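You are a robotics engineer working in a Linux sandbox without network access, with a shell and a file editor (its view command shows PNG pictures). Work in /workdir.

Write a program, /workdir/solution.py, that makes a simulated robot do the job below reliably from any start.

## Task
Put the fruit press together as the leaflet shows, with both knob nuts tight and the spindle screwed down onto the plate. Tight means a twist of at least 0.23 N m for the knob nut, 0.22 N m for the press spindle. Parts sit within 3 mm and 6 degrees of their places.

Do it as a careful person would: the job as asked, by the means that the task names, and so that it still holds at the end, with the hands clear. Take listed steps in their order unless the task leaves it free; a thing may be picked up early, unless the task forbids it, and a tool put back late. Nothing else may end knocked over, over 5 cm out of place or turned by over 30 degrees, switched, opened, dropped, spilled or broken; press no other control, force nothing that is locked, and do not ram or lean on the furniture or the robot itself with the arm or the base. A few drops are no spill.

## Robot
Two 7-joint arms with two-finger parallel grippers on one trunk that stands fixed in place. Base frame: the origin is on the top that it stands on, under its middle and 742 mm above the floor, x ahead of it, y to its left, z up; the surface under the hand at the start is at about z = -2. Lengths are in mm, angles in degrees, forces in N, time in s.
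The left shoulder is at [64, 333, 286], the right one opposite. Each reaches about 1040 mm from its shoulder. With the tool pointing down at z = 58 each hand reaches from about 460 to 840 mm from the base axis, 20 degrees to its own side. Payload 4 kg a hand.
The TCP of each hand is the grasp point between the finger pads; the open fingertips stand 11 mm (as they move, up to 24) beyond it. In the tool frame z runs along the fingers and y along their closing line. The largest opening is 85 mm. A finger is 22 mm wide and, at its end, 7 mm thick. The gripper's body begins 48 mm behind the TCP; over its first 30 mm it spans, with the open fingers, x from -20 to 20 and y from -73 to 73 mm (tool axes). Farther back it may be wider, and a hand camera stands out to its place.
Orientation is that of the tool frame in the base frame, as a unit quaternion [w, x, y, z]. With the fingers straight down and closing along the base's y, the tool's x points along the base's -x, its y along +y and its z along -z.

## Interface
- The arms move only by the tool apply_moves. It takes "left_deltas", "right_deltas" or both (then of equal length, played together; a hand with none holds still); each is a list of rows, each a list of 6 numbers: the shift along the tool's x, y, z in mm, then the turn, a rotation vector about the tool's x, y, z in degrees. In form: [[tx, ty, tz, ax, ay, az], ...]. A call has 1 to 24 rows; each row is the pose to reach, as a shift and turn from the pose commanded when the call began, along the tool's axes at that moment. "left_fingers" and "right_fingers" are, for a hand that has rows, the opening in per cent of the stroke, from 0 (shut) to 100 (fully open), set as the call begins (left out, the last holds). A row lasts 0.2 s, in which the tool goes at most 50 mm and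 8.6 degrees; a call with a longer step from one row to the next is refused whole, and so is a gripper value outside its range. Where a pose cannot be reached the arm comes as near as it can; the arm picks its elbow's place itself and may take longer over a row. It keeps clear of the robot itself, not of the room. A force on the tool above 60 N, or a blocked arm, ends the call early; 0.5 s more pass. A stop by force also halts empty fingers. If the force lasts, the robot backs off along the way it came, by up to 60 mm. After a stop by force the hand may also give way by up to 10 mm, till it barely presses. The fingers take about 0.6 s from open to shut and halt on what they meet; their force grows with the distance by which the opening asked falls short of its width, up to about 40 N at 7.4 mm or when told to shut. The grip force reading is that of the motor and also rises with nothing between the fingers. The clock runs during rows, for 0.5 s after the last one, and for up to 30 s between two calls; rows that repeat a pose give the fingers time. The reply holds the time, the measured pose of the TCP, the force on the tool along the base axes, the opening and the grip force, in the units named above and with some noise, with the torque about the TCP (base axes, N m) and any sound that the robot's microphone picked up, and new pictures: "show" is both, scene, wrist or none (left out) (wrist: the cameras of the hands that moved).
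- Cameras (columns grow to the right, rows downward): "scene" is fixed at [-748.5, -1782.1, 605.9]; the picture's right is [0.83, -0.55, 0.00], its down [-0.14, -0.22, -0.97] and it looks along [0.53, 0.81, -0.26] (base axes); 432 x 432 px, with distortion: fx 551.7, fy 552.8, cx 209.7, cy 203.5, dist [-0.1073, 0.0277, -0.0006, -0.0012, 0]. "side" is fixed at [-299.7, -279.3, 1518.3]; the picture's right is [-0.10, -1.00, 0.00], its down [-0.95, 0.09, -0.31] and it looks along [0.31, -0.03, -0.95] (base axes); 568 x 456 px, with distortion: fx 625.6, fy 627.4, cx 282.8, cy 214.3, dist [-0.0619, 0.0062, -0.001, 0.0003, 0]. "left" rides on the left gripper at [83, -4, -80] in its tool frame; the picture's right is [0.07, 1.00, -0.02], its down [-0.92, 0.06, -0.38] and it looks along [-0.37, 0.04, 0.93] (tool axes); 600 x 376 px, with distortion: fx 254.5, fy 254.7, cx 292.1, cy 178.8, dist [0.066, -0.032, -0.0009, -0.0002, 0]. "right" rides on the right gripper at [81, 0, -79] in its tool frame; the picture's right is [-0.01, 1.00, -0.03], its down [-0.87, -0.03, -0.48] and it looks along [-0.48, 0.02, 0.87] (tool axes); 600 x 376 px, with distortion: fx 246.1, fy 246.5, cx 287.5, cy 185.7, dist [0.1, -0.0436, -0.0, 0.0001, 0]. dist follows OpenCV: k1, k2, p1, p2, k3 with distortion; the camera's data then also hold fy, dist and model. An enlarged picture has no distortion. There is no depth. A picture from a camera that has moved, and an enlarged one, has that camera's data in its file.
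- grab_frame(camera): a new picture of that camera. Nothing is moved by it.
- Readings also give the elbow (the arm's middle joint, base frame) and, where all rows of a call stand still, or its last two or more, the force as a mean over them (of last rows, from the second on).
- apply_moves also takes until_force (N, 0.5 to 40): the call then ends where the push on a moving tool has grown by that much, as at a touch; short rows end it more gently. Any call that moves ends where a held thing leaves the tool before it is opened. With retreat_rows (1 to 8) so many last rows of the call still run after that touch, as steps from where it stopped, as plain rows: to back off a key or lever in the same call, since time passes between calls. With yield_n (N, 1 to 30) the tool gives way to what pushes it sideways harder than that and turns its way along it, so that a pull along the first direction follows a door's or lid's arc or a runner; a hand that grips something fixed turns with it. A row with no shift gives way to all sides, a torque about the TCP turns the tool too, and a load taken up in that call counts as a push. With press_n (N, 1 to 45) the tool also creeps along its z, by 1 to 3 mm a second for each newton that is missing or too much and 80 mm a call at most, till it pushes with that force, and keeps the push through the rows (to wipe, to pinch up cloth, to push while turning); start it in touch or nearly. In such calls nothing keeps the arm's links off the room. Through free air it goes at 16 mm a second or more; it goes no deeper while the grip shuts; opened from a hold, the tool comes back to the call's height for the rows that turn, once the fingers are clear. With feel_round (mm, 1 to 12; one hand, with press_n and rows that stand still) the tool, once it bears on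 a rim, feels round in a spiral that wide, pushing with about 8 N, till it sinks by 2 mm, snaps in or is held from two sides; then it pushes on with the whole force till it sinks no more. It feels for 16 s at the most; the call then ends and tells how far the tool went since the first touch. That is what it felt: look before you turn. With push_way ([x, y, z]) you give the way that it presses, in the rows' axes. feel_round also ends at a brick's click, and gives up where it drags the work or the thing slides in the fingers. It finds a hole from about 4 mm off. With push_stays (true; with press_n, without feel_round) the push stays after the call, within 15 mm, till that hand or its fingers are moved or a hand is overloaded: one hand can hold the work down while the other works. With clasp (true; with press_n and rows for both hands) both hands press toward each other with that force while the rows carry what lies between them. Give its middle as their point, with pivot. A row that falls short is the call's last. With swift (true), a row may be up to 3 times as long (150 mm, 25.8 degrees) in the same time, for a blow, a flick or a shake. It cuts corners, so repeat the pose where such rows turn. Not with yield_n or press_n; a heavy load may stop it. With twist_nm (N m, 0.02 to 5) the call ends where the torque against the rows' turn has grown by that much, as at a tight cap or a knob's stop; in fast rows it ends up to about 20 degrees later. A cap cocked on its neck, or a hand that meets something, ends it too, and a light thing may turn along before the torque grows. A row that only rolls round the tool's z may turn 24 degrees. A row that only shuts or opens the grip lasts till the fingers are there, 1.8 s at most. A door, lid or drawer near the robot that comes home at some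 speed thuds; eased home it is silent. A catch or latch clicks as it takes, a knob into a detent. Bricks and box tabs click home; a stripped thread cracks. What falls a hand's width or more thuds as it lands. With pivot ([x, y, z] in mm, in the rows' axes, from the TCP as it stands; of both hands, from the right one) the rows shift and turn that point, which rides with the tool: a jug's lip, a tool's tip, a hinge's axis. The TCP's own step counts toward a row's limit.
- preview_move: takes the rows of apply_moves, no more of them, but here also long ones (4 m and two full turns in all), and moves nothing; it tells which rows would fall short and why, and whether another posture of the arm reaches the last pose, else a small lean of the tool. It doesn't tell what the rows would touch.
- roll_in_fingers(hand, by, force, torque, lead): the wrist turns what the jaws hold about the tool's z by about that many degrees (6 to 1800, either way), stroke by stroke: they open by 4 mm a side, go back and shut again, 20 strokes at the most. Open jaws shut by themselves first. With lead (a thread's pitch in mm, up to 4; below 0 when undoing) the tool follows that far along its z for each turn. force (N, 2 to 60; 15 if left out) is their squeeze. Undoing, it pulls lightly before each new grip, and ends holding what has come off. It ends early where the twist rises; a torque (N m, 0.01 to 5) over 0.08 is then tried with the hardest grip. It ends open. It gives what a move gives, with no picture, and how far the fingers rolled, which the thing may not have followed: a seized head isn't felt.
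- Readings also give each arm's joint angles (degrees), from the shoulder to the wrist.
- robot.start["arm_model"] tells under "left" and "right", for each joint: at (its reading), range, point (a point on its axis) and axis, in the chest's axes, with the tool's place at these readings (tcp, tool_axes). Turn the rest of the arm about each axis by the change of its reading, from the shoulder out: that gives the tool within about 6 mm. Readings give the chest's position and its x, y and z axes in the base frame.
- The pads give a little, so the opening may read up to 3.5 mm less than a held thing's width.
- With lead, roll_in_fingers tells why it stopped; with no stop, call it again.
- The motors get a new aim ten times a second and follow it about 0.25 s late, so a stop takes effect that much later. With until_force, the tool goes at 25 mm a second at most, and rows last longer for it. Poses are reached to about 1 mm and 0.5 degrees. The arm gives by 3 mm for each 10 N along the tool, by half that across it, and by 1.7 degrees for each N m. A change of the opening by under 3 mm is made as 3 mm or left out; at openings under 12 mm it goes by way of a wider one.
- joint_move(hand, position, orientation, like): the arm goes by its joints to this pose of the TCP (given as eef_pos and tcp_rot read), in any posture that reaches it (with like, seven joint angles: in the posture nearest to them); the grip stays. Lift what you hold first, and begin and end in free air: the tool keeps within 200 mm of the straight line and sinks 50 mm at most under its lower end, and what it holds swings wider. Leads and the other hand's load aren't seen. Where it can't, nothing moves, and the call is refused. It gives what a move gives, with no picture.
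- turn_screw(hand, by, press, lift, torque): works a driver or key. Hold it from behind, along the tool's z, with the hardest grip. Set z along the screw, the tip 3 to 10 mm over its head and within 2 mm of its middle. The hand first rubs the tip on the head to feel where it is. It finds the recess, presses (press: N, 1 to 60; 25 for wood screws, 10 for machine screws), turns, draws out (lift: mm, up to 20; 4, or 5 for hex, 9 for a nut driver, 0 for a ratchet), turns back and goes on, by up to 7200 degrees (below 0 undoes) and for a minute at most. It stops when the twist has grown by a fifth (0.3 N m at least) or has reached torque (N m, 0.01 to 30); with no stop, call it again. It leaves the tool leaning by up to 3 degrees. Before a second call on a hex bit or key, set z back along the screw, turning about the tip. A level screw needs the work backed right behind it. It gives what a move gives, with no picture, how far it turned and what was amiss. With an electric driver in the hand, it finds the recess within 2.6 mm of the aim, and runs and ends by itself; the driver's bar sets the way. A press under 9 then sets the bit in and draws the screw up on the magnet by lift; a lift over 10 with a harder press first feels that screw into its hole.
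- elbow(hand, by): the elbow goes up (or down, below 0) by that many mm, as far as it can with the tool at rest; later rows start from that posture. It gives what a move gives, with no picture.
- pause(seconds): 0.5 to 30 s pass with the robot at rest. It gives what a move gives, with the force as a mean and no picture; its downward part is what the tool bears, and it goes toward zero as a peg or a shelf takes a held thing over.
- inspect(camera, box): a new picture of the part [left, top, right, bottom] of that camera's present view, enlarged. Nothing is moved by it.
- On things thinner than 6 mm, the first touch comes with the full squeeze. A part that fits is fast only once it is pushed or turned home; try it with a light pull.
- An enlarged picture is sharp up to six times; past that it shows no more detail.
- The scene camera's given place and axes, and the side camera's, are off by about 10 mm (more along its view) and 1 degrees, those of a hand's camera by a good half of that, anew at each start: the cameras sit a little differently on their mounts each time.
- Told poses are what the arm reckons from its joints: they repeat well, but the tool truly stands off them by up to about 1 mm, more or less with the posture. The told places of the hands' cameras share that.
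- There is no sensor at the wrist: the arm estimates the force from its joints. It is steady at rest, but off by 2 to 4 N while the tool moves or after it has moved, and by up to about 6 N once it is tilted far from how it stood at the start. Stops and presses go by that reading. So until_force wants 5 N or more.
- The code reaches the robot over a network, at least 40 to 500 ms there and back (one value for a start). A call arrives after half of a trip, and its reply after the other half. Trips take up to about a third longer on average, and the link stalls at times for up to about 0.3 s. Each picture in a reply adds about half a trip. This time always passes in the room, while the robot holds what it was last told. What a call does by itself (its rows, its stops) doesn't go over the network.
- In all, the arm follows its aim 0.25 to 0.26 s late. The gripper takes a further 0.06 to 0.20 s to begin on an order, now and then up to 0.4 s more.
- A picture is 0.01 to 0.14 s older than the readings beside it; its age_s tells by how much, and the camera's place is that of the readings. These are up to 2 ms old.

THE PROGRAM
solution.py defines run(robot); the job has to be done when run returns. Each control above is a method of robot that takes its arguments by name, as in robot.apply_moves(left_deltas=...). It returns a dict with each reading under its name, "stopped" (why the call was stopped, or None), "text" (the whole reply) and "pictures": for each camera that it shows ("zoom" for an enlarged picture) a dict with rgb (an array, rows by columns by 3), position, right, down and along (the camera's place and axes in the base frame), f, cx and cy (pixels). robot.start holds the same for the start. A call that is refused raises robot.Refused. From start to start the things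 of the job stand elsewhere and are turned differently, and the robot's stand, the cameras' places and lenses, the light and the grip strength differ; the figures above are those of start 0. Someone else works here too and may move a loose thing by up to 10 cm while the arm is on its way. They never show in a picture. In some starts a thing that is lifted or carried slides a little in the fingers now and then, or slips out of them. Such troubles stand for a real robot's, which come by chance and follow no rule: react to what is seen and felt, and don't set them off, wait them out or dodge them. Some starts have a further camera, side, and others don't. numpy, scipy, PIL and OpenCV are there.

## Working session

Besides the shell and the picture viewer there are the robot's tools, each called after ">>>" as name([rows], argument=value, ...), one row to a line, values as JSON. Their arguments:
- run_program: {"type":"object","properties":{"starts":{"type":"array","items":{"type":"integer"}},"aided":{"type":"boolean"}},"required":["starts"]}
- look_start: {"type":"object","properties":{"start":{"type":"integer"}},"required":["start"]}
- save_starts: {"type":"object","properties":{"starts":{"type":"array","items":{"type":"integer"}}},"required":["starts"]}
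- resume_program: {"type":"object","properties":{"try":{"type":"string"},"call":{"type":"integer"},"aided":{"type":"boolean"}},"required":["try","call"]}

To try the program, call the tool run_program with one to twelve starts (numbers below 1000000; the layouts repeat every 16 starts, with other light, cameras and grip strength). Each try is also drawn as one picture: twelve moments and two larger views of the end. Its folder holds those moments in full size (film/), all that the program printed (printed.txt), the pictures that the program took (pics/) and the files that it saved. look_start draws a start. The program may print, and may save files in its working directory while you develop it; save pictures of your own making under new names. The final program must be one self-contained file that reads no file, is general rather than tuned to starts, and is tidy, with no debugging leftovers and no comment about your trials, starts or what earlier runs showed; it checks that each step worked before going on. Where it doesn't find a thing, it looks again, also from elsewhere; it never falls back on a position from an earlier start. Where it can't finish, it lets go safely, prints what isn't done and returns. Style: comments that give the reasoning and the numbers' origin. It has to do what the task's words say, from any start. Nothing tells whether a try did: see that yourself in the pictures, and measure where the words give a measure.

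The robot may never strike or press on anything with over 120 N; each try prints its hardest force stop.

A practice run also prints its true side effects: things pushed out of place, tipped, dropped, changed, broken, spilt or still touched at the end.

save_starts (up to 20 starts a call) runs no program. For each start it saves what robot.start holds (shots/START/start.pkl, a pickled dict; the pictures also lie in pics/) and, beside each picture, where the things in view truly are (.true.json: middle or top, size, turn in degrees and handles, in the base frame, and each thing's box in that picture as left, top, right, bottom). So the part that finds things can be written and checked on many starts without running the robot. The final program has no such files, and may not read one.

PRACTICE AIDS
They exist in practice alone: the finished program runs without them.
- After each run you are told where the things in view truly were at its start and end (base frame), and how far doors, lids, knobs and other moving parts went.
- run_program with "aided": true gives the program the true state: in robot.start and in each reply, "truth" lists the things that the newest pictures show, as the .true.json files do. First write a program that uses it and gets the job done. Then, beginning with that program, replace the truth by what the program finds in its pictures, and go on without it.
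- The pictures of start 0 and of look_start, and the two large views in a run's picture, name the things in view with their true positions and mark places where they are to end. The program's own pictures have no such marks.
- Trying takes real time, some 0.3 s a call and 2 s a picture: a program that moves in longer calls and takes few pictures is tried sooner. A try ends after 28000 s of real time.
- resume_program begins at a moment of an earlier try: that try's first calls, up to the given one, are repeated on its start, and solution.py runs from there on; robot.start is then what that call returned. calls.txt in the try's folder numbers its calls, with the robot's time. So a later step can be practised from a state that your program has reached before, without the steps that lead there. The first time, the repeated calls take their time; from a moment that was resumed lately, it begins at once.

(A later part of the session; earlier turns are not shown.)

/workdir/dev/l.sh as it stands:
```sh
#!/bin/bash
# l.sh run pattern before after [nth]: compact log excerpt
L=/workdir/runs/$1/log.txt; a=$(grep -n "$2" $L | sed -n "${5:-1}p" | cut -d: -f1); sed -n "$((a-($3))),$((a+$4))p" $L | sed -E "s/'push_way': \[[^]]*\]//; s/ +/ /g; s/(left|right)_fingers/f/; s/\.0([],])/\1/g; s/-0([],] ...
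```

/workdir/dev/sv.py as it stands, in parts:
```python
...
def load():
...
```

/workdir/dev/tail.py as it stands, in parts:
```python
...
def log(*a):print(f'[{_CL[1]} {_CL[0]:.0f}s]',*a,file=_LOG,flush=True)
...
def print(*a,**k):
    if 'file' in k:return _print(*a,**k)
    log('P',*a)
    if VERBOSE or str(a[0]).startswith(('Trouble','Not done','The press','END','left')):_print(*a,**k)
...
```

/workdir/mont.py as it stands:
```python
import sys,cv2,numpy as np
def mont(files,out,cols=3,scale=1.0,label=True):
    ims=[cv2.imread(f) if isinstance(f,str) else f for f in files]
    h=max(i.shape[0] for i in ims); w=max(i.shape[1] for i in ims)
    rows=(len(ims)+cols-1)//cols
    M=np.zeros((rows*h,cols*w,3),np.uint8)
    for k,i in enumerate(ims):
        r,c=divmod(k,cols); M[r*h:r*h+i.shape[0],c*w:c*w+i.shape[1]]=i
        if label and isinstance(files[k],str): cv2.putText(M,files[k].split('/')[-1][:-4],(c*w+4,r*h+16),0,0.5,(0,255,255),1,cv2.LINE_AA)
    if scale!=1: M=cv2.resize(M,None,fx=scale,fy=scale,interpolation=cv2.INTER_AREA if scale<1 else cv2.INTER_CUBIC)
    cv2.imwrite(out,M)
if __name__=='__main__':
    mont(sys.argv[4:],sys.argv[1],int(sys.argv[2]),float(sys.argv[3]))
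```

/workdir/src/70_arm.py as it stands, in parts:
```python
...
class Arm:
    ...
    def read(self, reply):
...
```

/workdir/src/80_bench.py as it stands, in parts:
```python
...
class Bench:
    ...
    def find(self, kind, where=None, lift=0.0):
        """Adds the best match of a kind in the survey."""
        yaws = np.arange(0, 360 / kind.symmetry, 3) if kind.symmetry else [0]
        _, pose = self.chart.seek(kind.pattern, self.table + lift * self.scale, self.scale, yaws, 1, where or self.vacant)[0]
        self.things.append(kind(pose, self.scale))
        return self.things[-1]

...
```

```bash
cd /workdir && cat src/10_geometry.py src/20_view.py src/30_edges.py src/40_search.py; cat dev/tail.py
```

```text
from collections import Counter, namedtuple
from contextlib import contextmanager
from copy import copy
from functools import lru_cache, partial
from itertools import product

import cv2
import numpy as np
from scipy import fft
from scipy.ndimage import gaussian_filter
from scipy.optimize import least_squares, linear_sum_assignment
from scipy.spatial import Delaunay
from scipy.spatial.transform import Rotation

UP = np.array([0.0, 0.0, 1.0])


class Trouble(Exception):
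    """A step did not work; the message tells what was seen or felt."""


# ------------------------------------------------------------------------------ geometry

def wrap(angle, period=360.0):
    return (angle + period / 2) % period - period / 2


def unit(v):
    return v / np.maximum(np.linalg.norm(v, axis=-1, keepdims=True), 1e-9)


def apart(a, b):
    """The distance between points as seen from above."""
    return np.linalg.norm((a - b)[..., :2], axis=-1)


def bearing(v):
    return float(np.degrees(np.arctan2(v[1], v[0])))


def heading(angle):
    return np.array([np.cos(np.radians(angle)), np.sin(np.radians(angle)), 0.0])


def turn(x=0.0, y=0.0, z=0.0):
    """The matrix of a rotation vector given in degrees."""
    return cv2.Rodrigues(np.radians(np.array([x, y, z], float)))[0]


def turn_vector(matrix):
    return Rotation.from_matrix(matrix).as_rotvec(degrees=True)


class Pose:
    """A place and its axes; `a @ b` chains two poses, `a(points)` maps points."""

    def __init__(self, p=(0, 0, 0), R=np.eye(3)):
        self.p, self.R = np.array(p, float), np.array(R, float)

    def __matmul__(self, other):
        return Pose(self(other.p), self.R @ other.R)

    def __call__(self, points):
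        return np.asarray(points, float) @ self.R.T + self.p

    def inverse(self):
        return Pose(-self.R.T @ self.p, self.R.T)

    def shifted(self, by):
        return Pose(self.p + by, self.R)

    def raised(self, by):
        return self.shifted(by * UP)

    def spun(self, angle):
        """The same place, turned about the vertical."""
        return Pose(self.p, turn(z=angle) @ self.R)

    @property
    def yaw(self):
        return bearing(self.R[:, 0])

    @property
    def lean(self):
        """The angle between the z axis and the upward vertical."""
        return float(np.degrees(np.arccos(np.clip(self.R[2, 2], -1, 1))))


def upright(p, yaw=0.0):
    return Pose(p, turn(z=yaw))


# ------------------------------------------------------------------------------ pictures

class View:
    """A hand camera's picture. `mount` is the correction to the camera's told pose."""

    def __init__(self, picture, mount, tool):
        self.rgb = np.asarray(picture["rgb"], np.uint8)
        axes = np.array([picture["right"], picture["down"], picture["along"]], float).T
        self.told = Pose(picture["position"], Rotation.from_matrix(axes).as_matrix())
        self.eye = self.told @ mount
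        self.tool = tool
        self.f = np.array([picture["f"], picture.get("fy", picture["f"])], float)
        # cx and cy count from the picture's corner, array indices from a pixel's middle.
        self.centre = np.array([picture["cx"], picture["cy"]], float) - 0.5
        self.dist = np.array(picture.get("dist", np.zeros(5)), float)
        self.size = np.array(self.rgb.shape[1::-1])

    def project(self, points):
        v = (np.asarray(points, float) - self.eye.p) @ self.eye.R
        n = v[..., :2] / np.maximum(v[..., 2:], 1.0)
        if self.dist.any():
            k1, k2, p1, p2, _ = self.dist
            x, y = np.clip(n[..., 0], -2, 2), np.clip(n[..., 1], -2, 2)
            r2 = np.minimum(x * x + y * y, 3.0)  # the polynomial folds back outside the picture
            n = n * (1 + k1 * r2 + k2 * r2 * r2)[..., None] + np.stack(
                [2 * p1 * x * y + p2 * (r2 + 2 * x * x), p1 * (r2 + 2 * y * y) + 2 * p2 * x * y], -1)
        return n * self.f + self.centre

    def contains(self, pixels, border=0.0):
        return ((pixels >= border) & (pixels <= self.size - 1 - border)).all(-1)

    def rays(self, pixels):
        """Unit directions of pixels, in the camera's own axes."""
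        matrix = np.array([[self.f[0], 0, self.centre[0]], [0, self.f[1], self.centre[1]], [0, 0, 1]])
        flat = cv2.undistortPoints(np.reshape(pixels, (-1, 1, 2)).astype(float), matrix, self.dist)
        return unit(np.c_[flat[:, 0], np.ones(len(flat))])

    def colours(self, pixels):
        """The colours at a two-dimensional array of pixels."""
        return cv2.remap(self.rgb.astype(np.float32), pixels.astype(np.float32), None,
                         cv2.INTER_LINEAR, borderMode=cv2.BORDER_REPLICATE)

    def fingers(self):
        """Mask of the open fingers, from their stated size with 10 mm to spare."""
        mask = np.zeros(self.rgb.shape[:2], np.uint8)
        for side in (-1, 1):
            corners = [(x, side * y, z) for x in (-21, 21) for y, z in ((33, 21), (66, 21), (0, -45), (95, -45))]
            hull = cv2.convexHull(self.project(self.tool(corners)).astype(np.int32))
            cv2.fillConvexPoly(mask, hull, 1)
        return mask


def calibrate(views):
    """The mount correction under which rays to the same landmarks meet best."""
    sift = cv2.SIFT_create(nfeatures=900, contrastThreshold=0.02, enable_precise_upscale=True)
    marks = []
    for view in views:
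        points, looks = sift.detectAndCompute(cv2.cvtColor(view.rgb, cv2.COLOR_RGB2GRAY), 1 - view.fingers())
        if len(points) >= 10:
            marks.append((view, view.rays(np.array([k.pt for k in points])), looks))

    def gaps(mount, pair):
        """The angle (mrad) by which each two rays miss one plane, and whether they converge."""
        first, second, a, b = pair
        first, second = first.told @ mount, second.told @ mount
        a, b, base = a @ first.R.T, b @ second.R.T, second.p - first.p
        na, nb = np.cross(base, a), np.cross(base, b)
        return 1000 * (na * b).sum(1) / np.sqrt((na * na + nb * nb).sum(1)), (a - b) @ base > 0

    pairs = []
    for i, (first, a, looks_a) in enumerate(marks):
        for second, b, looks_b in marks[:i]:
            found = np.array([(m.queryIdx, m.trainIdx) for m, n in cv2.BFMatcher().knnMatch(looks_a, looks_b, k=2)
                              if m.distance < 0.8 * n.distance], int).reshape(-1, 2)
            gap, ahead = gaps(Pose(), (first, second, a[found[:, 0]], b[found[:, 1]]))
            found = found[ahead & (np.abs(gap) < 60)]  # the told mount explains no larger miss
            if len(found) >= 8 and np.linalg.norm(first.told.p - second.told.p) > 30:
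                pairs.append((first, second, a[found[:, 0]], b[found[:, 1]]))

    def misses(x):
        mount = Pose(x[:3], turn(*x[3:]))
        return np.concatenate([gaps(mount, pair)[0] for pair in pairs] + [x / 10])

    x = np.zeros(6)
    for softness in (10, 3, 1):  # one pixel is about 4 mrad
        x = least_squares(misses, x, loss="cauchy", f_scale=softness, xtol=1e-4).x
    return Pose(x[:3], turn(*x[3:]))


# ------------------------------------------------------------------------------ outlines
# An outline is an array with one row for each sample: its point, its direction and a cue.
# The inside lies to the left of the direction, and the cue holds the weights of red, green
# and blue by which the inside exceeds the outside. Differences survive any colour cast.

BRIGHT = np.array([0.4, 0.4, 0.4])
DARK = -BRIGHT
WARM = np.array([1.0, 0.0, -1.0])
RED = np.array([1.0, -1.0, 0.0])
YELLOW = np.array([0.0, 1.0, -1.0])
ANY = np.zeros(3)


def edge(points, directions, cue):
    return np.c_[points, unit(directions), np.tile(cue, (len(points), 1))]


def line(a, b, cue, step=3.0):
    a, b = np.array(a, float), np.array(b, float)
    count = max(2, int(round(np.linalg.norm(b - a) / step)))
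    share = (np.arange(count)[:, None] + 0.75) / (count + 0.5)
    return edge(a + share * (b - a), np.tile(b - a, (count, 1)), cue)


def polygon(corners, cue, step=3.0):
    corners = np.array(corners, float)
    return np.vstack([line(a, b, cue, step) for a, b in zip(corners, np.roll(corners, -1, 0))])


def rectangle(centre, length, width, cue, yaw=0.0, step=3.0):
    corners = np.array([(1, 1, 0), (-1, 1, 0), (-1, -1, 0), (1, -1, 0)]) * (length / 2, width / 2, 0)
    return polygon(upright(centre, yaw)(corners), cue, step)


def arc(centre, radius, cue, middle=0.0, span=360.0, count=36):
    a = np.radians(middle + span * ((np.arange(count) + 0.5) / count - 0.5))
    return edge(centre + radius * np.c_[np.cos(a), np.sin(a), 0 * a], np.c_[-np.sin(a), np.cos(a), 0 * a], cue)


def rod(a, b, radius, eye, cue, step=3.0):
    """The two flanks that a cylinder from a to b shows to the eye."""
    a, b = np.array(a, float), np.array(b, float)
    side = np.cross(b - a, eye - a)
    side = unit(side) * radius / np.sqrt(max(0.5, 1 - (radius * np.linalg.norm(b - a)) ** 2 / (side @ side + 1e-9)))
    return np.vstack([line(a + side, b + side, cue, step), line(b - side, a - side, cue, step)])


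def solid(sections, eye, step):
    """The silhouette and the sharp creases of a body lofted through level polygons."""
    faces = [sections[0][::-1], sections[-1]] + [
        np.array([lower[i - 1], lower[i], upper[i], upper[i - 1]])
        for lower, upper in zip(sections, sections[1:]) for i in range(len(lower))]
    normals = {}
    for face in faces:
        area = np.cross(face, np.roll(face, -1, 0)).sum(0)
        if np.linalg.norm(area) > 1:
            normals.update({(tuple(a), tuple(b)): unit(area) for a, b in zip(face, np.roll(face, -1, 0))})
    lines = []
    for (a, b), normal in normals.items():
        beyond = normals.get((b, a), normal)
        if normal @ (eye - a) > 0 and (beyond @ (eye - a) <= 0 or normal @ beyond < 0.7 and a < b):
            lines.append(line(a, b, ANY, step if a[2] == b[2] else 2 * step))
    return np.vstack(lines)


def moved(outline, pose, scale=1.0):
    return np.c_[pose(scale * outline[:, :3]), outline[:, 3:6] @ pose.R.T, outline[:, 6:]]


def edges_near(view, outline, reach):
    """Searches `reach` mm to both sides of each sample for colour steps that suit its cue.

    Gives the samples' pixels, their outward normals in mm per pixel, and the offsets (mm)
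    and strengths (0 to 1) of the best steps."""
    pixels = view.project(outline[:, :3])
    along = unit(view.project(outline[:, :3] + 0.1 * outline[:, 3:6]) - pixels)
    out = np.c_[-along[:, 1], along[:, 0]]
    per_mm = view.f[0] / np.maximum((outline[:, :3] - view.eye.p) @ view.eye.R[:, 2], 30)
    spacing = np.maximum(0.5, reach * per_mm / 24)
    across = spacing[:, None, None] * np.arange(-28, 29)[:, None] * out[:, None]
    strip = pixels[:, None, None] + np.array([-2.4, -1.2, 0, 1.2, 2.4])[:, None, None] * along[:, None, None]
    profile = view.colours((strip + across[:, None]).reshape(len(pixels), -1, 2))
    profile = cv2.GaussianBlur(profile.reshape(len(pixels), 5, -1, 3).mean(1), (7, 1), 1.3)
    drop = profile[:, :-4] - profile[:, 4:]
    cue = outline[:, None, 6:]
    step = np.where(cue.any(-1), (drop * cue).sum(-1), 0.7 * np.linalg.norm(drop, axis=-1))
    before, here, after = step[:, :-2], step[:, 1:-1], step[:, 2:]
    place = np.arange(-25, 26) + 0.5 * (before - after) / np.minimum(before - 2 * here + after, -1e-6)
    # Steps under 3 grey levels are grain; from about 20 on, one is as good as another.
    height = np.where((here > before) & (here >= after), np.maximum(here - 3, 0), 0)
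    height *= view.contains(pixels, 4)[:, None]
    best = np.argsort(-height, axis=1)[:, :4]
    height, place = np.take_along_axis(height, best, 1), np.take_along_axis(place, best, 1)
    strength = height / (0.5 * height + 0.5 * height[:, :1] + 6)
    return pixels, out / per_mm[:, None], np.clip(place, -26, 26) * (spacing / per_mm)[:, None], strength


def settle(trace, views, spread, reach, fine=0.3):
    """Finds the x for which the outlines trace(x, view) lie on the edges of all views.

    `spread` is how far each entry of x may be from zero. The tolerance shrinks from `reach`
    to `fine` mm, so that the outline as a whole decides which edges are its own. Returns x
    and, for each view, the support (0 to 1) of each sample, NaN where it is out of sight."""
    spread = np.array(spread, float)
    x = np.zeros(len(spread))
    for width in (reach, max(reach / 3, 4 * fine)):
        slopes, offsets, strengths, seen = [], [], [], []
        for view in views:
            pixels, out, offset, strength = edges_near(view, trace(x, view), width)
            slopes.append(np.stack([100 * ((view.project(trace(x + nudge, view)[:, :3]) - pixels) * out).sum(1)
                                    for nudge in np.diag(spread / 100)], 1))
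            offsets.append(offset)
            strengths.append(strength)
            seen.append(view.contains(pixels, 4))
        slope, offset, strength = np.vstack(slopes), np.vstack(offsets), np.vstack(strengths)
        so_far, change = x / np.maximum(spread, 1e-9), np.zeros(len(x))
        for tolerance in np.r_[np.geomspace(width / 2, fine, 16), [fine] * 4]:
            miss = offset - (slope @ change)[:, None]
            pull = strength * np.exp(-0.5 * (miss / tolerance) ** 2)
            share = pull / (pull.sum(1, keepdims=True) + 0.3)
            # Neighbouring samples err alike, so five of them count as one against the spread.
            weighted = slope.T / (5 * tolerance ** 2)
            change += np.linalg.solve((weighted * share.sum(1)) @ slope + np.eye(len(x)),
                                      weighted @ (share * miss).sum(1) - so_far - change)
        x = x + change * spread
    support = np.where(np.concatenate(seen), (strength * (np.abs(miss) < 2 * fine)).max(1) > 0.3, np.nan)
    return x, np.split(support, np.cumsum([len(s) for s in seen])[:-1])


def weakest(view, outline, support):
    """The share of an outline that is supported, in the direction where it is least.

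    A plain mean would be content with a long part that has slid along its length."""
    along = unit(view.project(outline[:, :3] + 0.1 * outline[:, 3:6]) - view.project(outline[:, :3]))
    weights = (along @ np.array([heading(a)[:2] for a in range(0, 180, 15)]).T) ** 2
    return float((np.nan_to_num(support) @ weights / (weights.sum(0) + 1)).min())


# ------------------------------------------------------------------------------ searching

class Chart:
    """Several views laid onto level planes. Edges that lie in a plane add up there, while
    those above or below it fall on a different cell in each view and fade."""

    CELL = 2.0  # mm; about one pixel of a camera half a metre up

    def __init__(self, views, low, high):
        self.low = np.array(low[:2], float)
        self.size = tuple(fft.next_fast_len(int(n)) for n in (np.array(high[:2]) - self.low) / self.CELL)
        self.sheets, self.layer = [], lru_cache(maxsize=8)(self.layer)
        for view in views:
            lens = np.array([[view.f[0], 0, view.centre[0]], [0, view.f[1], view.centre[1]], [0, 0, 1]])
            columns, rows = np.meshgrid(*map(np.arange, view.size))
            rays = unit(np.dstack([columns, rows, np.ones_like(rows)]) @ np.linalg.inv(lens).T)
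            clear = cv2.erode(cv2.undistort(1 - view.fingers(), lens, view.dist), np.ones((7, 7)), borderValue=0)
            # A view counts by its pixels per square millimetre of the plane.
            weight = clear * np.maximum(-rays @ view.eye.R[2], 0) ** 3 * (view.f[0] / view.eye.p[2]) ** 2
            rgb = cv2.undistort(view.rgb, lens, view.dist)
            self.sheets.append((lens @ view.eye.R.T, view.eye.p, rgb, weight.astype(np.float32)))

    def points(self, z):
        columns, rows = np.meshgrid(*map(np.arange, self.size))
        return np.dstack([columns, rows, 0 * rows]) * self.CELL + np.r_[self.low, z]

    def steps(self, z, cue):
        """For each view, its steps in the plane z (complex, at most 1 long) and their weight."""
        for camera, eye, rgb, weight in self.sheets:
            plane = camera @ np.c_[self.CELL * np.eye(3)[:, :2], np.r_[self.low, z] - eye]
            shade, weight = (cv2.warpPerspective(sheet, plane, self.size, flags=cv2.INTER_LINEAR | cv2.WARP_INVERSE_MAP)
                             for sheet in (rgb @ np.float32(cue), weight))
            step = cv2.Sobel(shade, -1, 1, 0, scale=0.25) + 1j * cv2.Sobel(shade, -1, 0, 1, scale=0.25)
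            yield step / (np.abs(step) + 12), weight  # 12 grey levels count half

    def layer(self, z, cue):
        """The spectrum of all views' mean step."""
        total, weights = 0, 0.05
        for step, weight in self.steps(z, cue):
            total, weights = total + step * weight, weights + weight
        return fft.fft2(gaussian_filter(total / weights, 1.0))

    def seek(self, outline, foot, scale, yaws, count=1, where=None):
        """The `count` best places of an upright outline, as (score, pose), best first.

        `where` tells for an array of points whether it may stand there."""
        outline = outline[outline[:, 6:].any(1)]
        kinds, kind = np.unique(np.c_[outline[:, 2].round(), outline[:, 6:]], axis=0, return_inverse=True)
        layers = [self.layer(foot + scale * z, tuple(cue)) for z, *cue in kinds]
        best, best_yaw = np.full(self.size[::-1], -1.0), np.zeros(self.size[::-1])
        for yaw in yaws:
            turned, spectrum = moved(outline, upright((0, 0, 0), yaw), scale), 0
            for number, layer in enumerate(layers):
                samples = turned[kind.ravel() == number]
                stamp = np.zeros(best.shape, np.complex64)
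                column, row = np.round(samples[:, :2] / self.CELL).astype(int).T
                np.add.at(stamp, (row, column), 1j * (samples[:, 3] + 1j * samples[:, 4]))
                spectrum = spectrum + layer * fft.fft2(stamp).conj()
            score = fft.ifft2(spectrum).real / len(outline)
            best_yaw[score > best] = yaw
            best = np.maximum(best, score)
        found, points = [], self.points(foot)
        if where:
            best[~where(points)] = -1
        for _ in range(count):
            _, score, _, cell = cv2.minMaxLoc(best)
            found.append((score, upright(points[cell[::-1]], best_yaw[cell[::-1]])))
            cv2.circle(best, cell, 15, -1, -1)
        return found


# ---- dev harness
import pickle,time,os,traceback
np.set_printoptions(suppress=True,precision=2,linewidth=200)
_LOG=open('log.txt','w');_N=[0];_CL=[0,0]
def log(*a):print(f'[{_CL[1]} {_CL[0]:.0f}s]',*a,file=_LOG,flush=True)
_print=print
def print(*a,**k):
    if 'file' in k:return _print(*a,**k)
    log('P',*a)
    if VERBOSE or str(a[0]).startswith(('Trouble','Not done','The press','END','left')):_print(*a,**k)
VERBOSE=False
class _Robot:
    def __init__(s,r):s.r=r;s.start=r.start;s.Refused=r.Refused
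    def __getstate__(s):return {}
    def __setstate__(s,d):pass
    def __getattr__(s,n):
        if n.startswith('__'):raise AttributeError(n)
        def f(**k):
            try:r=getattr(s.r,n)(**k)
            except s.Refused as e:log('  REFUSED',n,e);raise
            _CL[0]=r.get('clock',_CL[0]);_CL[1]+=1
            if r.get('truth'):_TR[:]=r['truth']
            h=k.get('hand') or ('left' if 'left_deltas' in k else 'right')
            if n not in('inspect','grab_frame','preview_move'):
                rows=k.get(h+'_deltas');o={a:(round(b,1) if isinstance(b,float) else b) for a,b in k.items() if a not in('left_deltas','right_deltas','hand','position','orientation','like')}
                t=[l for l in r['text'].split('\n') if l and not l.startswith(('left_','right_','chest','clock','left joints','right joints'))]
                log('   ',n[:5],h[0],(len(rows),np.round(rows[-1],1).tolist()) if rows else '',o or '','->',r[h+'_eef_pos'],'F',r[h+'_ft_force'],'Tz',r[h+'_torque'][2],'op',r[h+'_opening'],r[h+'_grip_force'],'q3',r[h+'_joint angles'][2],'q7',r[h+'_joint angles'][6],r['stopped'] or '',t or '')
            return r
        return f
_TR=[];_LAST={}
_settle=settle
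def settle(trace,views,*a,**k):
    x,sup=_settle(trace,views,*a,**k);w=weakest(views[0],trace(x,views[0]),sup[0])
    if w<_LAST.get('w',0):return x,sup
    _LAST.update(w=w,x=x,sup=sup[0],o=trace(x,views[0]),v=views[0],all=[(v,trace(x,v),u) for v,u in zip(views,sup)]);return x,sup
_MID={'stave':(3.2,0,59),'stave ring':(11,0,11.5),'iron hoop':(0,0,11.1),'pressing plate':(0,0,51.5),'cross beam':(0,0,16),'knob nut':(0,0,9),'press spindle':(0,0,48)}
def _err(thing,pose):
    T=[t for t in _TR if t['name']==thing.name]
    if not T or thing.name not in _MID:return ''
    m=pose(thing.scale*np.array(_MID[thing.name]));t=min(T,key=lambda t:np.linalg.norm(t['centre']-m));return f"TRUE-fit {(t['centre']-m).round(1).tolist()} tilt {t['tilt']}"
_measure=Bench.measure
def _m(self,arm,thing,spread,reach,frame=None,*a,**k):
    _LAST.clear();p0=thing.pose;pose,seen=_measure(self,arm,thing,spread,reach,frame,*a,**k);_N[0]+=1
    for i,(v,o,su) in enumerate(_LAST.get('all',[])):
        _N[0]+=i>0;im=v.rgb[:,:,::-1].copy()
        for p,u in zip(v.project(o[:,:3]),su):
            if abs(p).max()<5000:cv2.circle(im,tuple(np.round(p*16).astype(int).tolist()),16,(0,255,0) if u>0 else (0,0,255),-1,cv2.LINE_AA,4)
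        cv2.putText(im,f'{_N[0]} {seen:.2f}',(5,22),0,0.7,(0,255,255),2);cv2.imwrite(f'f{_N[0]:03d}.jpg',im)
        rgb=v.rgb;v.rgb=cv2.imencode('.jpg',rgb[:,:,::-1],[1,97,cv2.IMWRITE_JPEG_SAMPLING_FACTOR,cv2.IMWRITE_JPEG_SAMPLING_FACTOR_444])[1]
        with open('fits.pkl','ab') as f:_dump(dict(n=_N[0],view=v,things=self.things,thing=thing,opening=arm.opening,spread=spread,reach=reach,frame=frame,held=arm.load is thing,pose=pose,seen=seen,truth=list(_TR)),f)
        v.rgb=rgb
    log('  fit',_N[0],thing.name,'HELD' if arm.load is thing else '',f'{seen:.2f}',len(_LAST.get('o',[])),'x',_LAST.get('x'),'at',pose.p,f'yaw {pose.yaw:.1f} lean {pose.lean:.1f}',f'({len(a[0])} guesses)' if a and len(a[0])>1 else '',_err(thing,pose))
    return pose,seen
Bench.measure=_m
class _P(pickle.Pickler):
    def persistent_id(s,o):
        if isinstance(o,type) and globals().get(o.__name__) is o and o.__module__==Pose.__module__:return o.__name__
        if isinstance(o,_Robot):return '_R'
        if isinstance(o,Chart):return '_NONE'
class _U(pickle.Unpickler):
    def persistent_load(s,n):return globals()[n]
_NONE=None
def _dump(o,f):_P(f).dump(o)
def checkpoint(job,name):
    log('CHECKPOINT',name,_CL[1])
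    with open(f'ck_{name}.pkl','wb') as f:_dump(job,f)
def restore(path):
    job=_U(open(path,'rb')).load()
    for a in job.arms:a.read(_R.start)
    return job
_take=Job.take
def _t(self,thing,plan,*a,**k):
    g=plan.grip.pose;log('TAKE',thing.name,thing.pose.p,plan.arm.name,f'cost {plan.cost:.1f} grip',g.p,f'yaw {g.yaw:.0f} tilt {np.degrees(np.arcsin(g.R[2,0])):.0f}');return _take(self,thing,plan,*a,**k)
Job.take=_t
_pin=Bench.pinpoint
def _p(self,thing,stance):
    _LAST.clear();r=_pin(self,thing,stance);S=[]
    for v,o,u in _LAST.get('all',[]):
        _N[0]+=1;im=v.rgb[:,:,::-1].copy();S.append(weakest(v,o,u))
        for p,w in zip(v.project(o[:,:3]),u):
            if abs(p).max()<5000:cv2.circle(im,tuple(np.round(p*16).astype(int).tolist()),16,(0,255,0) if w>0 else (0,0,255),-1,cv2.LINE_AA,4)
        cv2.putText(im,f'{_N[0]} {S[-1]:.2f}',(5,22),0,0.7,(0,255,255),2);cv2.imwrite(f'f{_N[0]:03d}.jpg',im)
        rgb=v.rgb;v.rgb=cv2.imencode('.jpg',rgb[:,:,::-1],[1,97,cv2.IMWRITE_JPEG_SAMPLING_FACTOR,cv2.IMWRITE_JPEG_SAMPLING_FACTOR_444])[1]
        with open('fits.pkl','ab') as f:_dump(dict(n=_N[0],view=v,things=self.things,thing=thing,opening=85,pin=True,held=False,pose=thing.pose,seen=S[-1],truth=list(_TR)),f)
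        v.rgb=rgb
    log('  pin',_N[0],thing.name,np.array(S),'x',_LAST.get('x'),'at',thing.pose.p);return r
Bench.pinpoint=_p
_work=Job.work
def _w(self,name,step,tries=3):
    _JOB[:]=[self]
    checkpoint(self,name.split(' ',1)[1].replace(' ','') if name.startswith('the') else name.replace(' ',''));log('STEP',name);return _work(self,name,step,tries)
Job.work=_w
def finish(job,first,last=99,tries=2):
    steps=job.steps()[first:last]
    while steps and job.work(*steps[0],tries):del steps[0]
    print('left',[n for n,_ in steps])
_JOB=[]
def verdict(job):
    T={}
    for cam in ('scene',job.arms[0].name):
        for t in _R.grab_frame(camera=cam)['truth']:T[t['name'],tuple(t['centre'])]=t
    if not hasattr(job,'studs'):return
    s=job.scale;P=job.press.pose;o=[];W={}
    N={'stave ring':[(11,0,37.5)],'iron hoop':[(0,0,127.1)],'pressing plate':[(0,0,100.5)],'cross beam':[(0,0,184)],'knob nut':[(0,y,201) for y in(-103,103)],'press spindle':[(0,0,200)],'stave':[55.25*heading(a)+90*UP for a in range(0,360,45)]}
    for t in T.values():
        if t['name'] in N:
            d=min((P.inverse()(t['centre'])-s*np.array(n) for n in N[t['name']]),key=np.linalg.norm);W.setdefault(t['name'],[]).append((np.linalg.norm(d),t['tilt']));log('end',t['name'],d,t['tilt'])
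    print('END',' '.join(f"{k.split()[-1]}{len(v) if len(N[k])>1 else ''}:{max(a for a,_ in v):.1f}/{max(b for _,b in v)}" for k,v in W.items()))
_run=run
def run(robot):
    global _R
    _R=_Robot(robot);t=time.time()
    try:(globals().get('main') or _run)(_R)
    except Exception:log(traceback.format_exc());_print(traceback.format_exc()[-600:])
    if _TR and _JOB:verdict(_JOB[0])
    log('real',round(time.time()-t),'cpu',round(time.process_time()),'MB',__import__('resource').getrusage(0).ru_maxrss//1024)
```

```bash
cd /workdir; ls runs/060_start27 | grep -v '^f[0-9]' | tr '\n' ' '; for d in runs/*; do if [ -f $d/log.txt ]; then grep -H -B1 "slipped out" $d/log.txt | grep -v "P Trouble" | cut -c1-230 | grep -v '^--'; fi; done | awk '{print substr($0,6,170)}' | head -40
```

```text
calls.txt ck_beam.pkl ck_clearingthehands.pkl ck_findingtheparts.pkl ck_hoop.pkl ck_knobnut1.pkl ck_plate.pkl ck_stave1.pkl ck_stave2.pkl ck_stave3.pkl ck_stave4.pkl ck_stave5.pkl ck_stave6.pkl ck_stave7.pkl ck_stave8.pkl ck_stavering.pkl film film.png fits.pkl log.txt pics printed.txt solution.py 024_start2/log.txt-[52 165s]     apply l (7, [15.2, 0.0, -174.0, 0.0, 0.0, 0.0])  -> [350.9, 489.3, 201.0] F [1.4, -0.4, -0.2] Tz -0.01 op 0.0 65.1 q3 -1.0 q7 128.5 stopp
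046_start4/log.txt-[777 1396s]     apply r (6, [-14.0, 0.1, -26.5, 0.0, 0.0, 0.0])  -> [270.3, -170.1, 253.9] F [-0.7, -0.7, 0.5] Tz -0.22 op 0.0 26.3 q3 -3.1 q7 40.8 sto
046_start5/log.txt-[494 983s]     apply r (7, [0.0, 0.0, -55.0, 0.0, 0.0, 0.0])  -> [503.8, -349.4, 129.5] F [-0.2, -0.5, 0.0] Tz -0.15 op 0.0 32.2 q3 0.3 q7 -16.8 stoppe
049_start8/log.txt-[409 863s]     joint r   -> [375.9, 187.6, 305.5] F [1.1, 0.2, 1.2] Tz 0.01 op 0.0 50.8 q3 -1.0 q7 15.4 stopped (right hand): the held thing left the t
049_start9/log.txt-[385 767s]     apply r (7, [0.0, 0.0, -175.1, 0.0, 0.0, 0.0])  -> [198.5, 19.8, 251.4] F [1.6, 0.6, -0.5] Tz 0.14 op 0.0 27.7 q3 -2.6 q7 23.2 stopped i
051_start10/log.txt-[50 169s]     apply r (7, [4.8, 0.0, -54.8, 0.0, 0.0, 0.0])  -> [282.2, 92.2, 76.8] F [0.5, 0.1, 0.8] Tz 0.07 op 0.0 43.3 q3 1.8 q7 -148.8 stopped in 
057_start11/log.txt-[400 737s]     joint r   -> [383.6, 220.0, 343.1] F [-0.1, -1.3, -0.4] Tz -0.05 op 0.0 45.1 q3 1.7 q7 -29.7 stopped (right hand): the held thing left 
057_start11/log.txt-[478 879s]     apply r (7, [0.0, 0.0, -173.8, 0.0, 0.0, 0.0])  -> [127.2, 122.2, 244.5] F [-0.9, 0.3, -0.4] Tz 0.0 op 0.0 44.9 q3 -2.0 q7 20.6 stopped
058_start17/log.txt-[51 167s]     apply l (7, [0.0, 0.0, -55.0, 0.0, 0.0, 0.0])  -> [374.4, 468.2, 76.7] F [0.5, 1.4, -2.7] Tz -0.01 op 0.0 25.6 q3 2.0 q7 -52.8 stopped i
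060_start21/log.txt-[630 1198s]     joint r   -> [201.0, 59.9, 196.8] F [0.8, 0.6, 0.8] Tz -0.15 op 0.0 39.9 q3 -1.9 q7 -36.8 stopped (right hand): the held thing left th
060_start27/log.txt-[74 207s]     apply r (7, [4.8, 0.0, -54.8, 0.0, 0.0, 0.0])  -> [262.6, 151.4, 62.3] F [0.1, 0.1, -1.3] Tz -0.06 op 0.0 28.8 q3 -3.0 q7 88.4 stopped i
060_start27/log.txt-[557 919s]     joint r   -> [311.0, 145.6, 236.9] F [0.7, -0.5, 1.6] Tz -0.09 op 0.0 31.0 q3 -1.1 q7 -17.0 stopped (right hand): the held thing left t
```

```bash
cd /workdir && grep -n "studs\|TAKE knob" runs/060_start27/log.txt | cut -c1-200; dev/l.sh 060_start27 "Trouble with knob" 8 1 | cut -c1-220; cat truth.py | head -30; cat dev/h.py; cat dev/x.py | head -30
```

```text
43:[42 130s] P studs [ 376.88 -153.36  181.43] [344.62  34.75 181.64] 0.926451516931788 -5.850678459861659 0.927060558651496
576:[545 892s] TAKE knob nut [168.   274.    -5.61] right cost 6.5 grip [ 2.94  1.07 28.35] yaw 20 tilt -10
[550] r (8,[4.8,-0.6,31.6,0,0,0]) {until_force: 12} -> [170,275.2,60.6] F [0.7,1.3,1.7] Tz 0.02 op 44.0 0.0 
[551] fit 190 knob nut 0.96 54 x [ 0.58 -0.43 -0.06 0. 0. 0. ] at [167.65 273.84 -5.65] yaw 0.0 lean 0.0 TRUE-fit [-0.6,0.2,-0.7] tilt 0
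[552] r (9,[7,0.6,37.4,0,0,0]) {until_force: 12} -> [170.3,275.4,22.3] F [0.1,-0.2,2.4] Tz 0.18 op 44.0 0.1 
[553] r (4,[0,0,0,0,0,0]) {f: 0.0} -> [170.3,275.5,22.5] F [0.2,-0.2,2.5] Tz 0.18 op 29.6 39.5 
[554] r (7,[-9.6,0,-54.2,0,0,0]) -> [171,274.9,78] F [2,0.2,0.1] Tz -0.14 op 29.6 38.6 
[555] fit 191 knob nut HELD 0.95 54 x [ 0. 0.71 -0.23 0. -0.03 -0. ] at [168.11 273.91 49.62] yaw -0.0 lean 0.0 TRUE-fit [-0.1,0.1,0] tilt 0
[556] r (6,[-25.2,0,-142.9,0,0,0]) -> [171.1,274.5,222.6] F [0.5,-0.2,1.1] Tz 0.01 op 29.6 39.3 
[557] joint r -> [311,145.6,236.9] F [0.7,-0.5,1.6] Tz -0.09 op 0.0 31.0 stopped (right hand): the held thing left the tool; the commanded pose is now the measured one [h
[557] P Trouble with knob nut 1: the knob nut slipped out of the fingers
[558] r (4,[0,0,0,0,0,0]) {f: 23.5} -> [308.5,147.4,237.1] F [-0.2,0.1,1.4] Tz -0.05 op 20.0 0.1 
import json,pickle,glob
def things(d):
    seen={}
    for f in sorted(glob.glob(f'{d}/pics/000_*.true.json')):
        for t in json.load(open(f))['things']:
            seen[(t['name'],tuple(t['centre']))]=t
    return list(seen.values())
if __name__=='__main__':
  import sys
  for i in sys.argv[1:]:
    d=pickle.load(open(f'shots/{i}/start.pkl','rb'))
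    print('==',i,'L',d['left_eef_pos'],'R',d['right_eef_pos'],list(d['pictures']), 'sh',d['arm_model']['left']['point'][0],d['arm_model']['right']['point'][0])
    T=things(f'shots/{i}')
    st=[t for t in T if t['name']=='stave']
    import numpy as np
    print('  staves',len(st),np.mean([t['centre'] for t in st],0).round(),st[0]['size'],[int(t['yaw']) for t in st],st[0]['foot_top_z'])
    print('  '+' | '.join(f"{t['name'].split()[-1]} {[int(x) for x in t['centre'][:2]]} {[int(x) for x in t['size']]} y{int(t['yaw'])} z{int(t['foot_top_z'][0])}"+(f" tilt{t['tilt']}" if t['tilt'] else '') for t in sorted(T,key=lambda t:t['name']) if t['name']!='stave'))
def tr(robot,job,s):
    arm=job.arms[0];r=robot.grab_frame(camera=arm.name);c=job.press.at(z=26).p
    T=r['truth'];h=[t for t in T if t['name']=='iron hoop'];g=[t for t in T if t['name']=='stave ring']
    st=sorted((round((bearing(np.array(t['centre'])-c)-job.ring.pose.yaw)%360/45)%8,round(np.linalg.norm((t['centre']-c)[:2])-55.3*job.scale),t['tilt'],round(t['centre'][2]-c[2]-65*job.scale)) for t in T if t['name']=='stave')
    print(s,h and ((h[0]['centre']-c-(90+11.1)*job.scale*UP).round(1).tolist(),h[0]['tilt']),g and ((g[0]['centre']-upright(c,g[0]['yaw']+90)(job.scale*np.array((11,0,11.5)))).round(1).tolist(),round(wrap(g[0]['yaw']-job.press.pose.yaw,90),1)),len(st),' '.join(f'{a}:{b}/{t}'+(f'/z{z}' if abs(z)>1 else '') for a,b,t,z in st if t>1 or abs(z)>1))
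def spy(robot,job):
    global print,VERBOSE
    VERBOSE=True
    p=print
    def q(*a,**k):
        p(*a,**k)
        if a and isinstance(a[0],str) and a[0] in('hoop','pressed','pinched','plate'):tr(robot,job,'   true')
    print=q
def tr(robot,job,s):
    arm=job.arms[0];r=robot.grab_frame(camera=arm.name);c=job.press.at(z=26).p
    T=r['truth'];h=[t for t in T if t['name']=='iron hoop'];g=[t for t in T if t['name']=='stave ring']
    st=sorted((round((bearing(np.array(t['centre'])-c)-job.ring.pose.yaw)%360/45)%8,round(np.linalg.norm((t['centre']-c)[:2])-55.3*job.scale),t['tilt'],round(t['centre'][2]-c[2]-65*job.scale)) for t in T if t['name']=='stave')
    print(s,h and ((h[0]['centre']-c-(90+11.1)*job.scale*UP).round(1).tolist(),h[0]['tilt']),g and ((g[0]['centre']-upright(c,g[0]['yaw']+90)(job.scale*np.array((11,0,11.5)))).round(1).tolist(),round(wrap(g[0]['yaw']-job.press.pose.yaw,90),1)),len(st),' '.join(f'{a}:{b}/{t}'+(f'/z{z}' if abs(z)>1 else '') for a,b,t,z in st if t>1 or abs(z)>1))
def spy(robot,job):
    global print,VERBOSE
    VERBOSE=True
    p=print
    def q(*a,**k):
        p(*a,**k)
        if a and isinstance(a[0],str) and a[0] in('hoop','pressed','pinched','plate'):tr(robot,job,'   true')
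    print=q
def main(robot):
    job=restore('/workdir/runs/060_start25/ck_clearingthehands.pkl')
    for a in job.arms:a.aim=a.pose
    job.ring.pose=job.press.at(z=26)
    job.work('the hoop',lambda:job.true_basket(1.0),1)
```

```bash
cd /workdir && python3 - <<'E'
import json,glob
for s in (0,11):
    T={}
    for f in glob.glob(f'shots/{s}/**/*.true.json',recursive=True):
        d=json.load(open(f))
        for t in (d if isinstance(d,list) else d.get('things',[])):
            T[(t['name'],tuple(t.get('centre',t.get('top',[]))))]=t
    print(s)
    for k,t in T.items():
        if t['name']!='stave':print('  ',t['name'],t.get('centre'),t.get('size'),t.get('turn',t.get('yaw')))
E
```

```text
0
   stave ring [199.0, -766.0, 9.0] [137.0, 158.0, 21.0] -91.0
   iron hoop [304.0, -48.0, 8.0] [115.0, 115.0, 20.0] -105.0
   pressing plate [340.0, 133.0, 46.0] [82.0, 82.0, 96.0] -63.0
   cross beam [122.0, -67.0, 13.0] [226.0, 33.0, 30.0] -95.0
   knob nut [155.0, 217.0, 6.0] [32.0, 32.0, 17.0] -84.0
   knob nut [258.0, 179.0, 6.0] [32.0, 32.0, 17.0] -114.0
   press spindle [293.0, -550.0, 48.0] [102.0, 22.0, 89.0] 132.0
   leaflet [498.0, -239.0, 138.0] [444.0, 203.0, 280.0] -90.0
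11
   stave ring [232.0, -472.0, 5.0] [137.0, 158.0, 21.0] -61.0
   iron hoop [411.0, 219.0, 4.0] [115.0, 115.0, 20.0] -39.0
   pressing plate [364.0, 338.0, 42.0] [82.0, 82.0, 96.0] -100.0
   cross beam [127.0, 122.0, 9.0] [226.0, 33.0, 30.0] -77.0
   knob nut [167.0, 274.0, 2.0] [32.0, 32.0, 17.0] -90.0
   knob nut [111.0, 403.0, 2.0] [32.0, 32.0, 17.0] -98.0
   press spindle [437.0, -336.0, 44.0] [102.0, 22.0, 89.0] 177.0
   leaflet [602.0, -152.0, 130.0] [429.0, 197.0, 271.0] -83.0
```

```bash
cd /workdir && python3 - <<'E'
import re,glob
for f in sorted(glob.glob('runs/*/log.txt')):
    L=open(f).read().split('\n')
    for i,l in enumerate(L):
        if 'slipped out' in l:
            name=re.search(r': the (.*) slipped',l).group(1)
            take=[x for x in L[:i] if 'TAKE' in x][-1]
            pos=re.search(r'-> (\[.*?\])',L[i-1]).group(1)
            prev=[x for x in L[:i-1] if '->' in x][-1]
            nxt=[x for x in L[i:] if 'TAKE' in x][:1]
            print(f[5:16],name,'from',re.search(r'(\[[^\]]*\]) (left|right)',take).group(1),take[-18:],'| prev',re.search(r'-> (\[.*?\])',prev).group(1),'at',pos,re.search(r'stopped[^:]*',L[i-1]).group(0)[8:22],'| found',nxt and re.search(r'(\[[^\]]*\]) (left|right)',nxt[0]).group(1), L[i-1][L[i-1].find("['"):][:70])
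E
```

```text
024_start2/ stave ring from [350.  482.   -2.2] 01] yaw -90 tilt 5 | prev [351.4, 489.4, 85.0] at [350.9, 489.3, 201.0] in row 5 (left | found [350.34 482.5   -1.71] ['stopped in row 5 (left hand): the held thing left the tool; the comm
046_start4/ knob nut from [70.   44.   -0.19] 3] yaw 40 tilt -30 | prev [265.8, -167.2, 217.3] at [270.3, -170.1, 253.9] in row 5 (righ | found [] ['stopped in row 5 (right hand): the held thing left the tool; the com
046_start5/ pressing plate from [ 504.   -350.     -7.32] 99] yaw -20 tilt 0 | prev [504.0, -349.2, 92.6] at [503.8, -349.4, 129.5] in row 5 (righ | found [ 504.2  -349.41   -8.43] ['stopped in row 5 (right hand): the held thing left the tool; the com
049_start8/ pressing plate from [336.   248.    -8.52] .83] yaw 80 tilt 0 | prev [335.3, 246.4, 288.6] at [375.9, 187.6, 305.5] (right hand) | found [301.01 142.14  -8.3 ] ['heard: thud', 'stopped (right hand): the held thing left the tool; t
049_start9/ cross beam from [198.   20.   -8.7] .02] yaw 90 tilt 0 | prev [198.4, 19.4, 75.7] at [198.5, 19.8, 251.4] in row 7 (righ | found [199.22  19.16  -8.48] ['heard: thud', 'stopped in row 7 (right hand): the held thing left th
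051_start10 stave ring from [282.    84.    -9.42] 86] yaw -90 tilt 5 | prev [282.3, 91.3, 21.1] at [282.2, 92.2, 76.8] in row 7 (righ | found [285.31  84.05  -9.58] ['stopped in row 7 (right hand): the held thing left the tool; the com
057_start11 pressing plate from [364.   338.    -7.57] 24] yaw 40 tilt 10 | prev [343.7, 296.0, 320.3] at [383.6, 220.0, 343.1] (right hand) | found [267.14 319.04  -7.87] ['heard: thud', 'stopped (right hand): the held thing left the tool; t
057_start11 cross beam from [128.   122.    -7.57] .91] yaw 90 tilt 0 | prev [126.6, 121.8, 77.4] at [127.2, 122.2, 244.5] in row 6 (righ | found [126.18 121.37  -7.13] ['heard: thud', 'stopped in row 6 (right hand): the held thing left th
058_start17 stave ring from [376.   480.    -3.24] .33] yaw 90 tilt 0 | prev [374.1, 468.5, 28.8] at [374.4, 468.2, 76.7] in row 6 (left | found [374.56 477.76  -2.61] ['stopped in row 6 (left hand): the held thing left the tool; the comm
060_start21 knob nut from [146.   296.    -8.24] ] yaw -40 tilt -20 | prev [127.7, 135.1, 190.7] at [201.0, 59.9, 196.8] (right hand) | found [192.51  59.08  -8.24] ['heard: thud', 'stopped (right hand): the held thing left the tool; t
060_start27 stave ring from [256.   154.    -5.61] .8 ] yaw 90 tilt 5 | prev [262.7, 151.3, 24.6] at [262.6, 151.4, 62.3] in row 5 (righ | found [255.89 154.76  -5.71] ['stopped in row 5 (right hand): the held thing left the tool; the com
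060_start27 knob nut from [168.   274.    -5.61] 5] yaw 20 tilt -10 | prev [171.1, 274.5, 222.6] at [311.0, 145.6, 236.9] (right hand) | found [] ['heard: thud', 'stopped (right hand): the held thing left the tool; t
```

```bash
cd /workdir && ls shots/*/pics/000_side.png | tr '\n' ' '; python3 mont.py v/a.png 3 0.8 $(for i in 0 2 3 5 9 11 12 13 14; do ls shots/$i/pics/000_side.png 2>/dev/null; done | head -6)
```

```text
shots/0/pics/000_side.png shots/1/pics/000_side.png shots/10/pics/000_side.png shots/1000/pics/000_side.png shots/1001/pics/000_side.png shots/11/pics/000_side.png shots/12/pics/000_side.png shots/13/pics/000_side.png shots/14/pics/000_side.png shots/15/pics/000_side.png shots/16/pics/000_side.png shots/17/pics/000_side.png shots/18/pics/000_side.png shots/19/pics/000_side.png shots/2/pics/000_side.png shots/3/pics/000_side.png shots/32/pics/000_side.png shots/33/pics/000_side.png shots/4/pics/000_side.png shots/5/pics/000_side.png shots/6/pics/000_side.png shots/7/pics/000_side.png shots/8/pics/000_side.png shots/9/pics/000_side.png 
```

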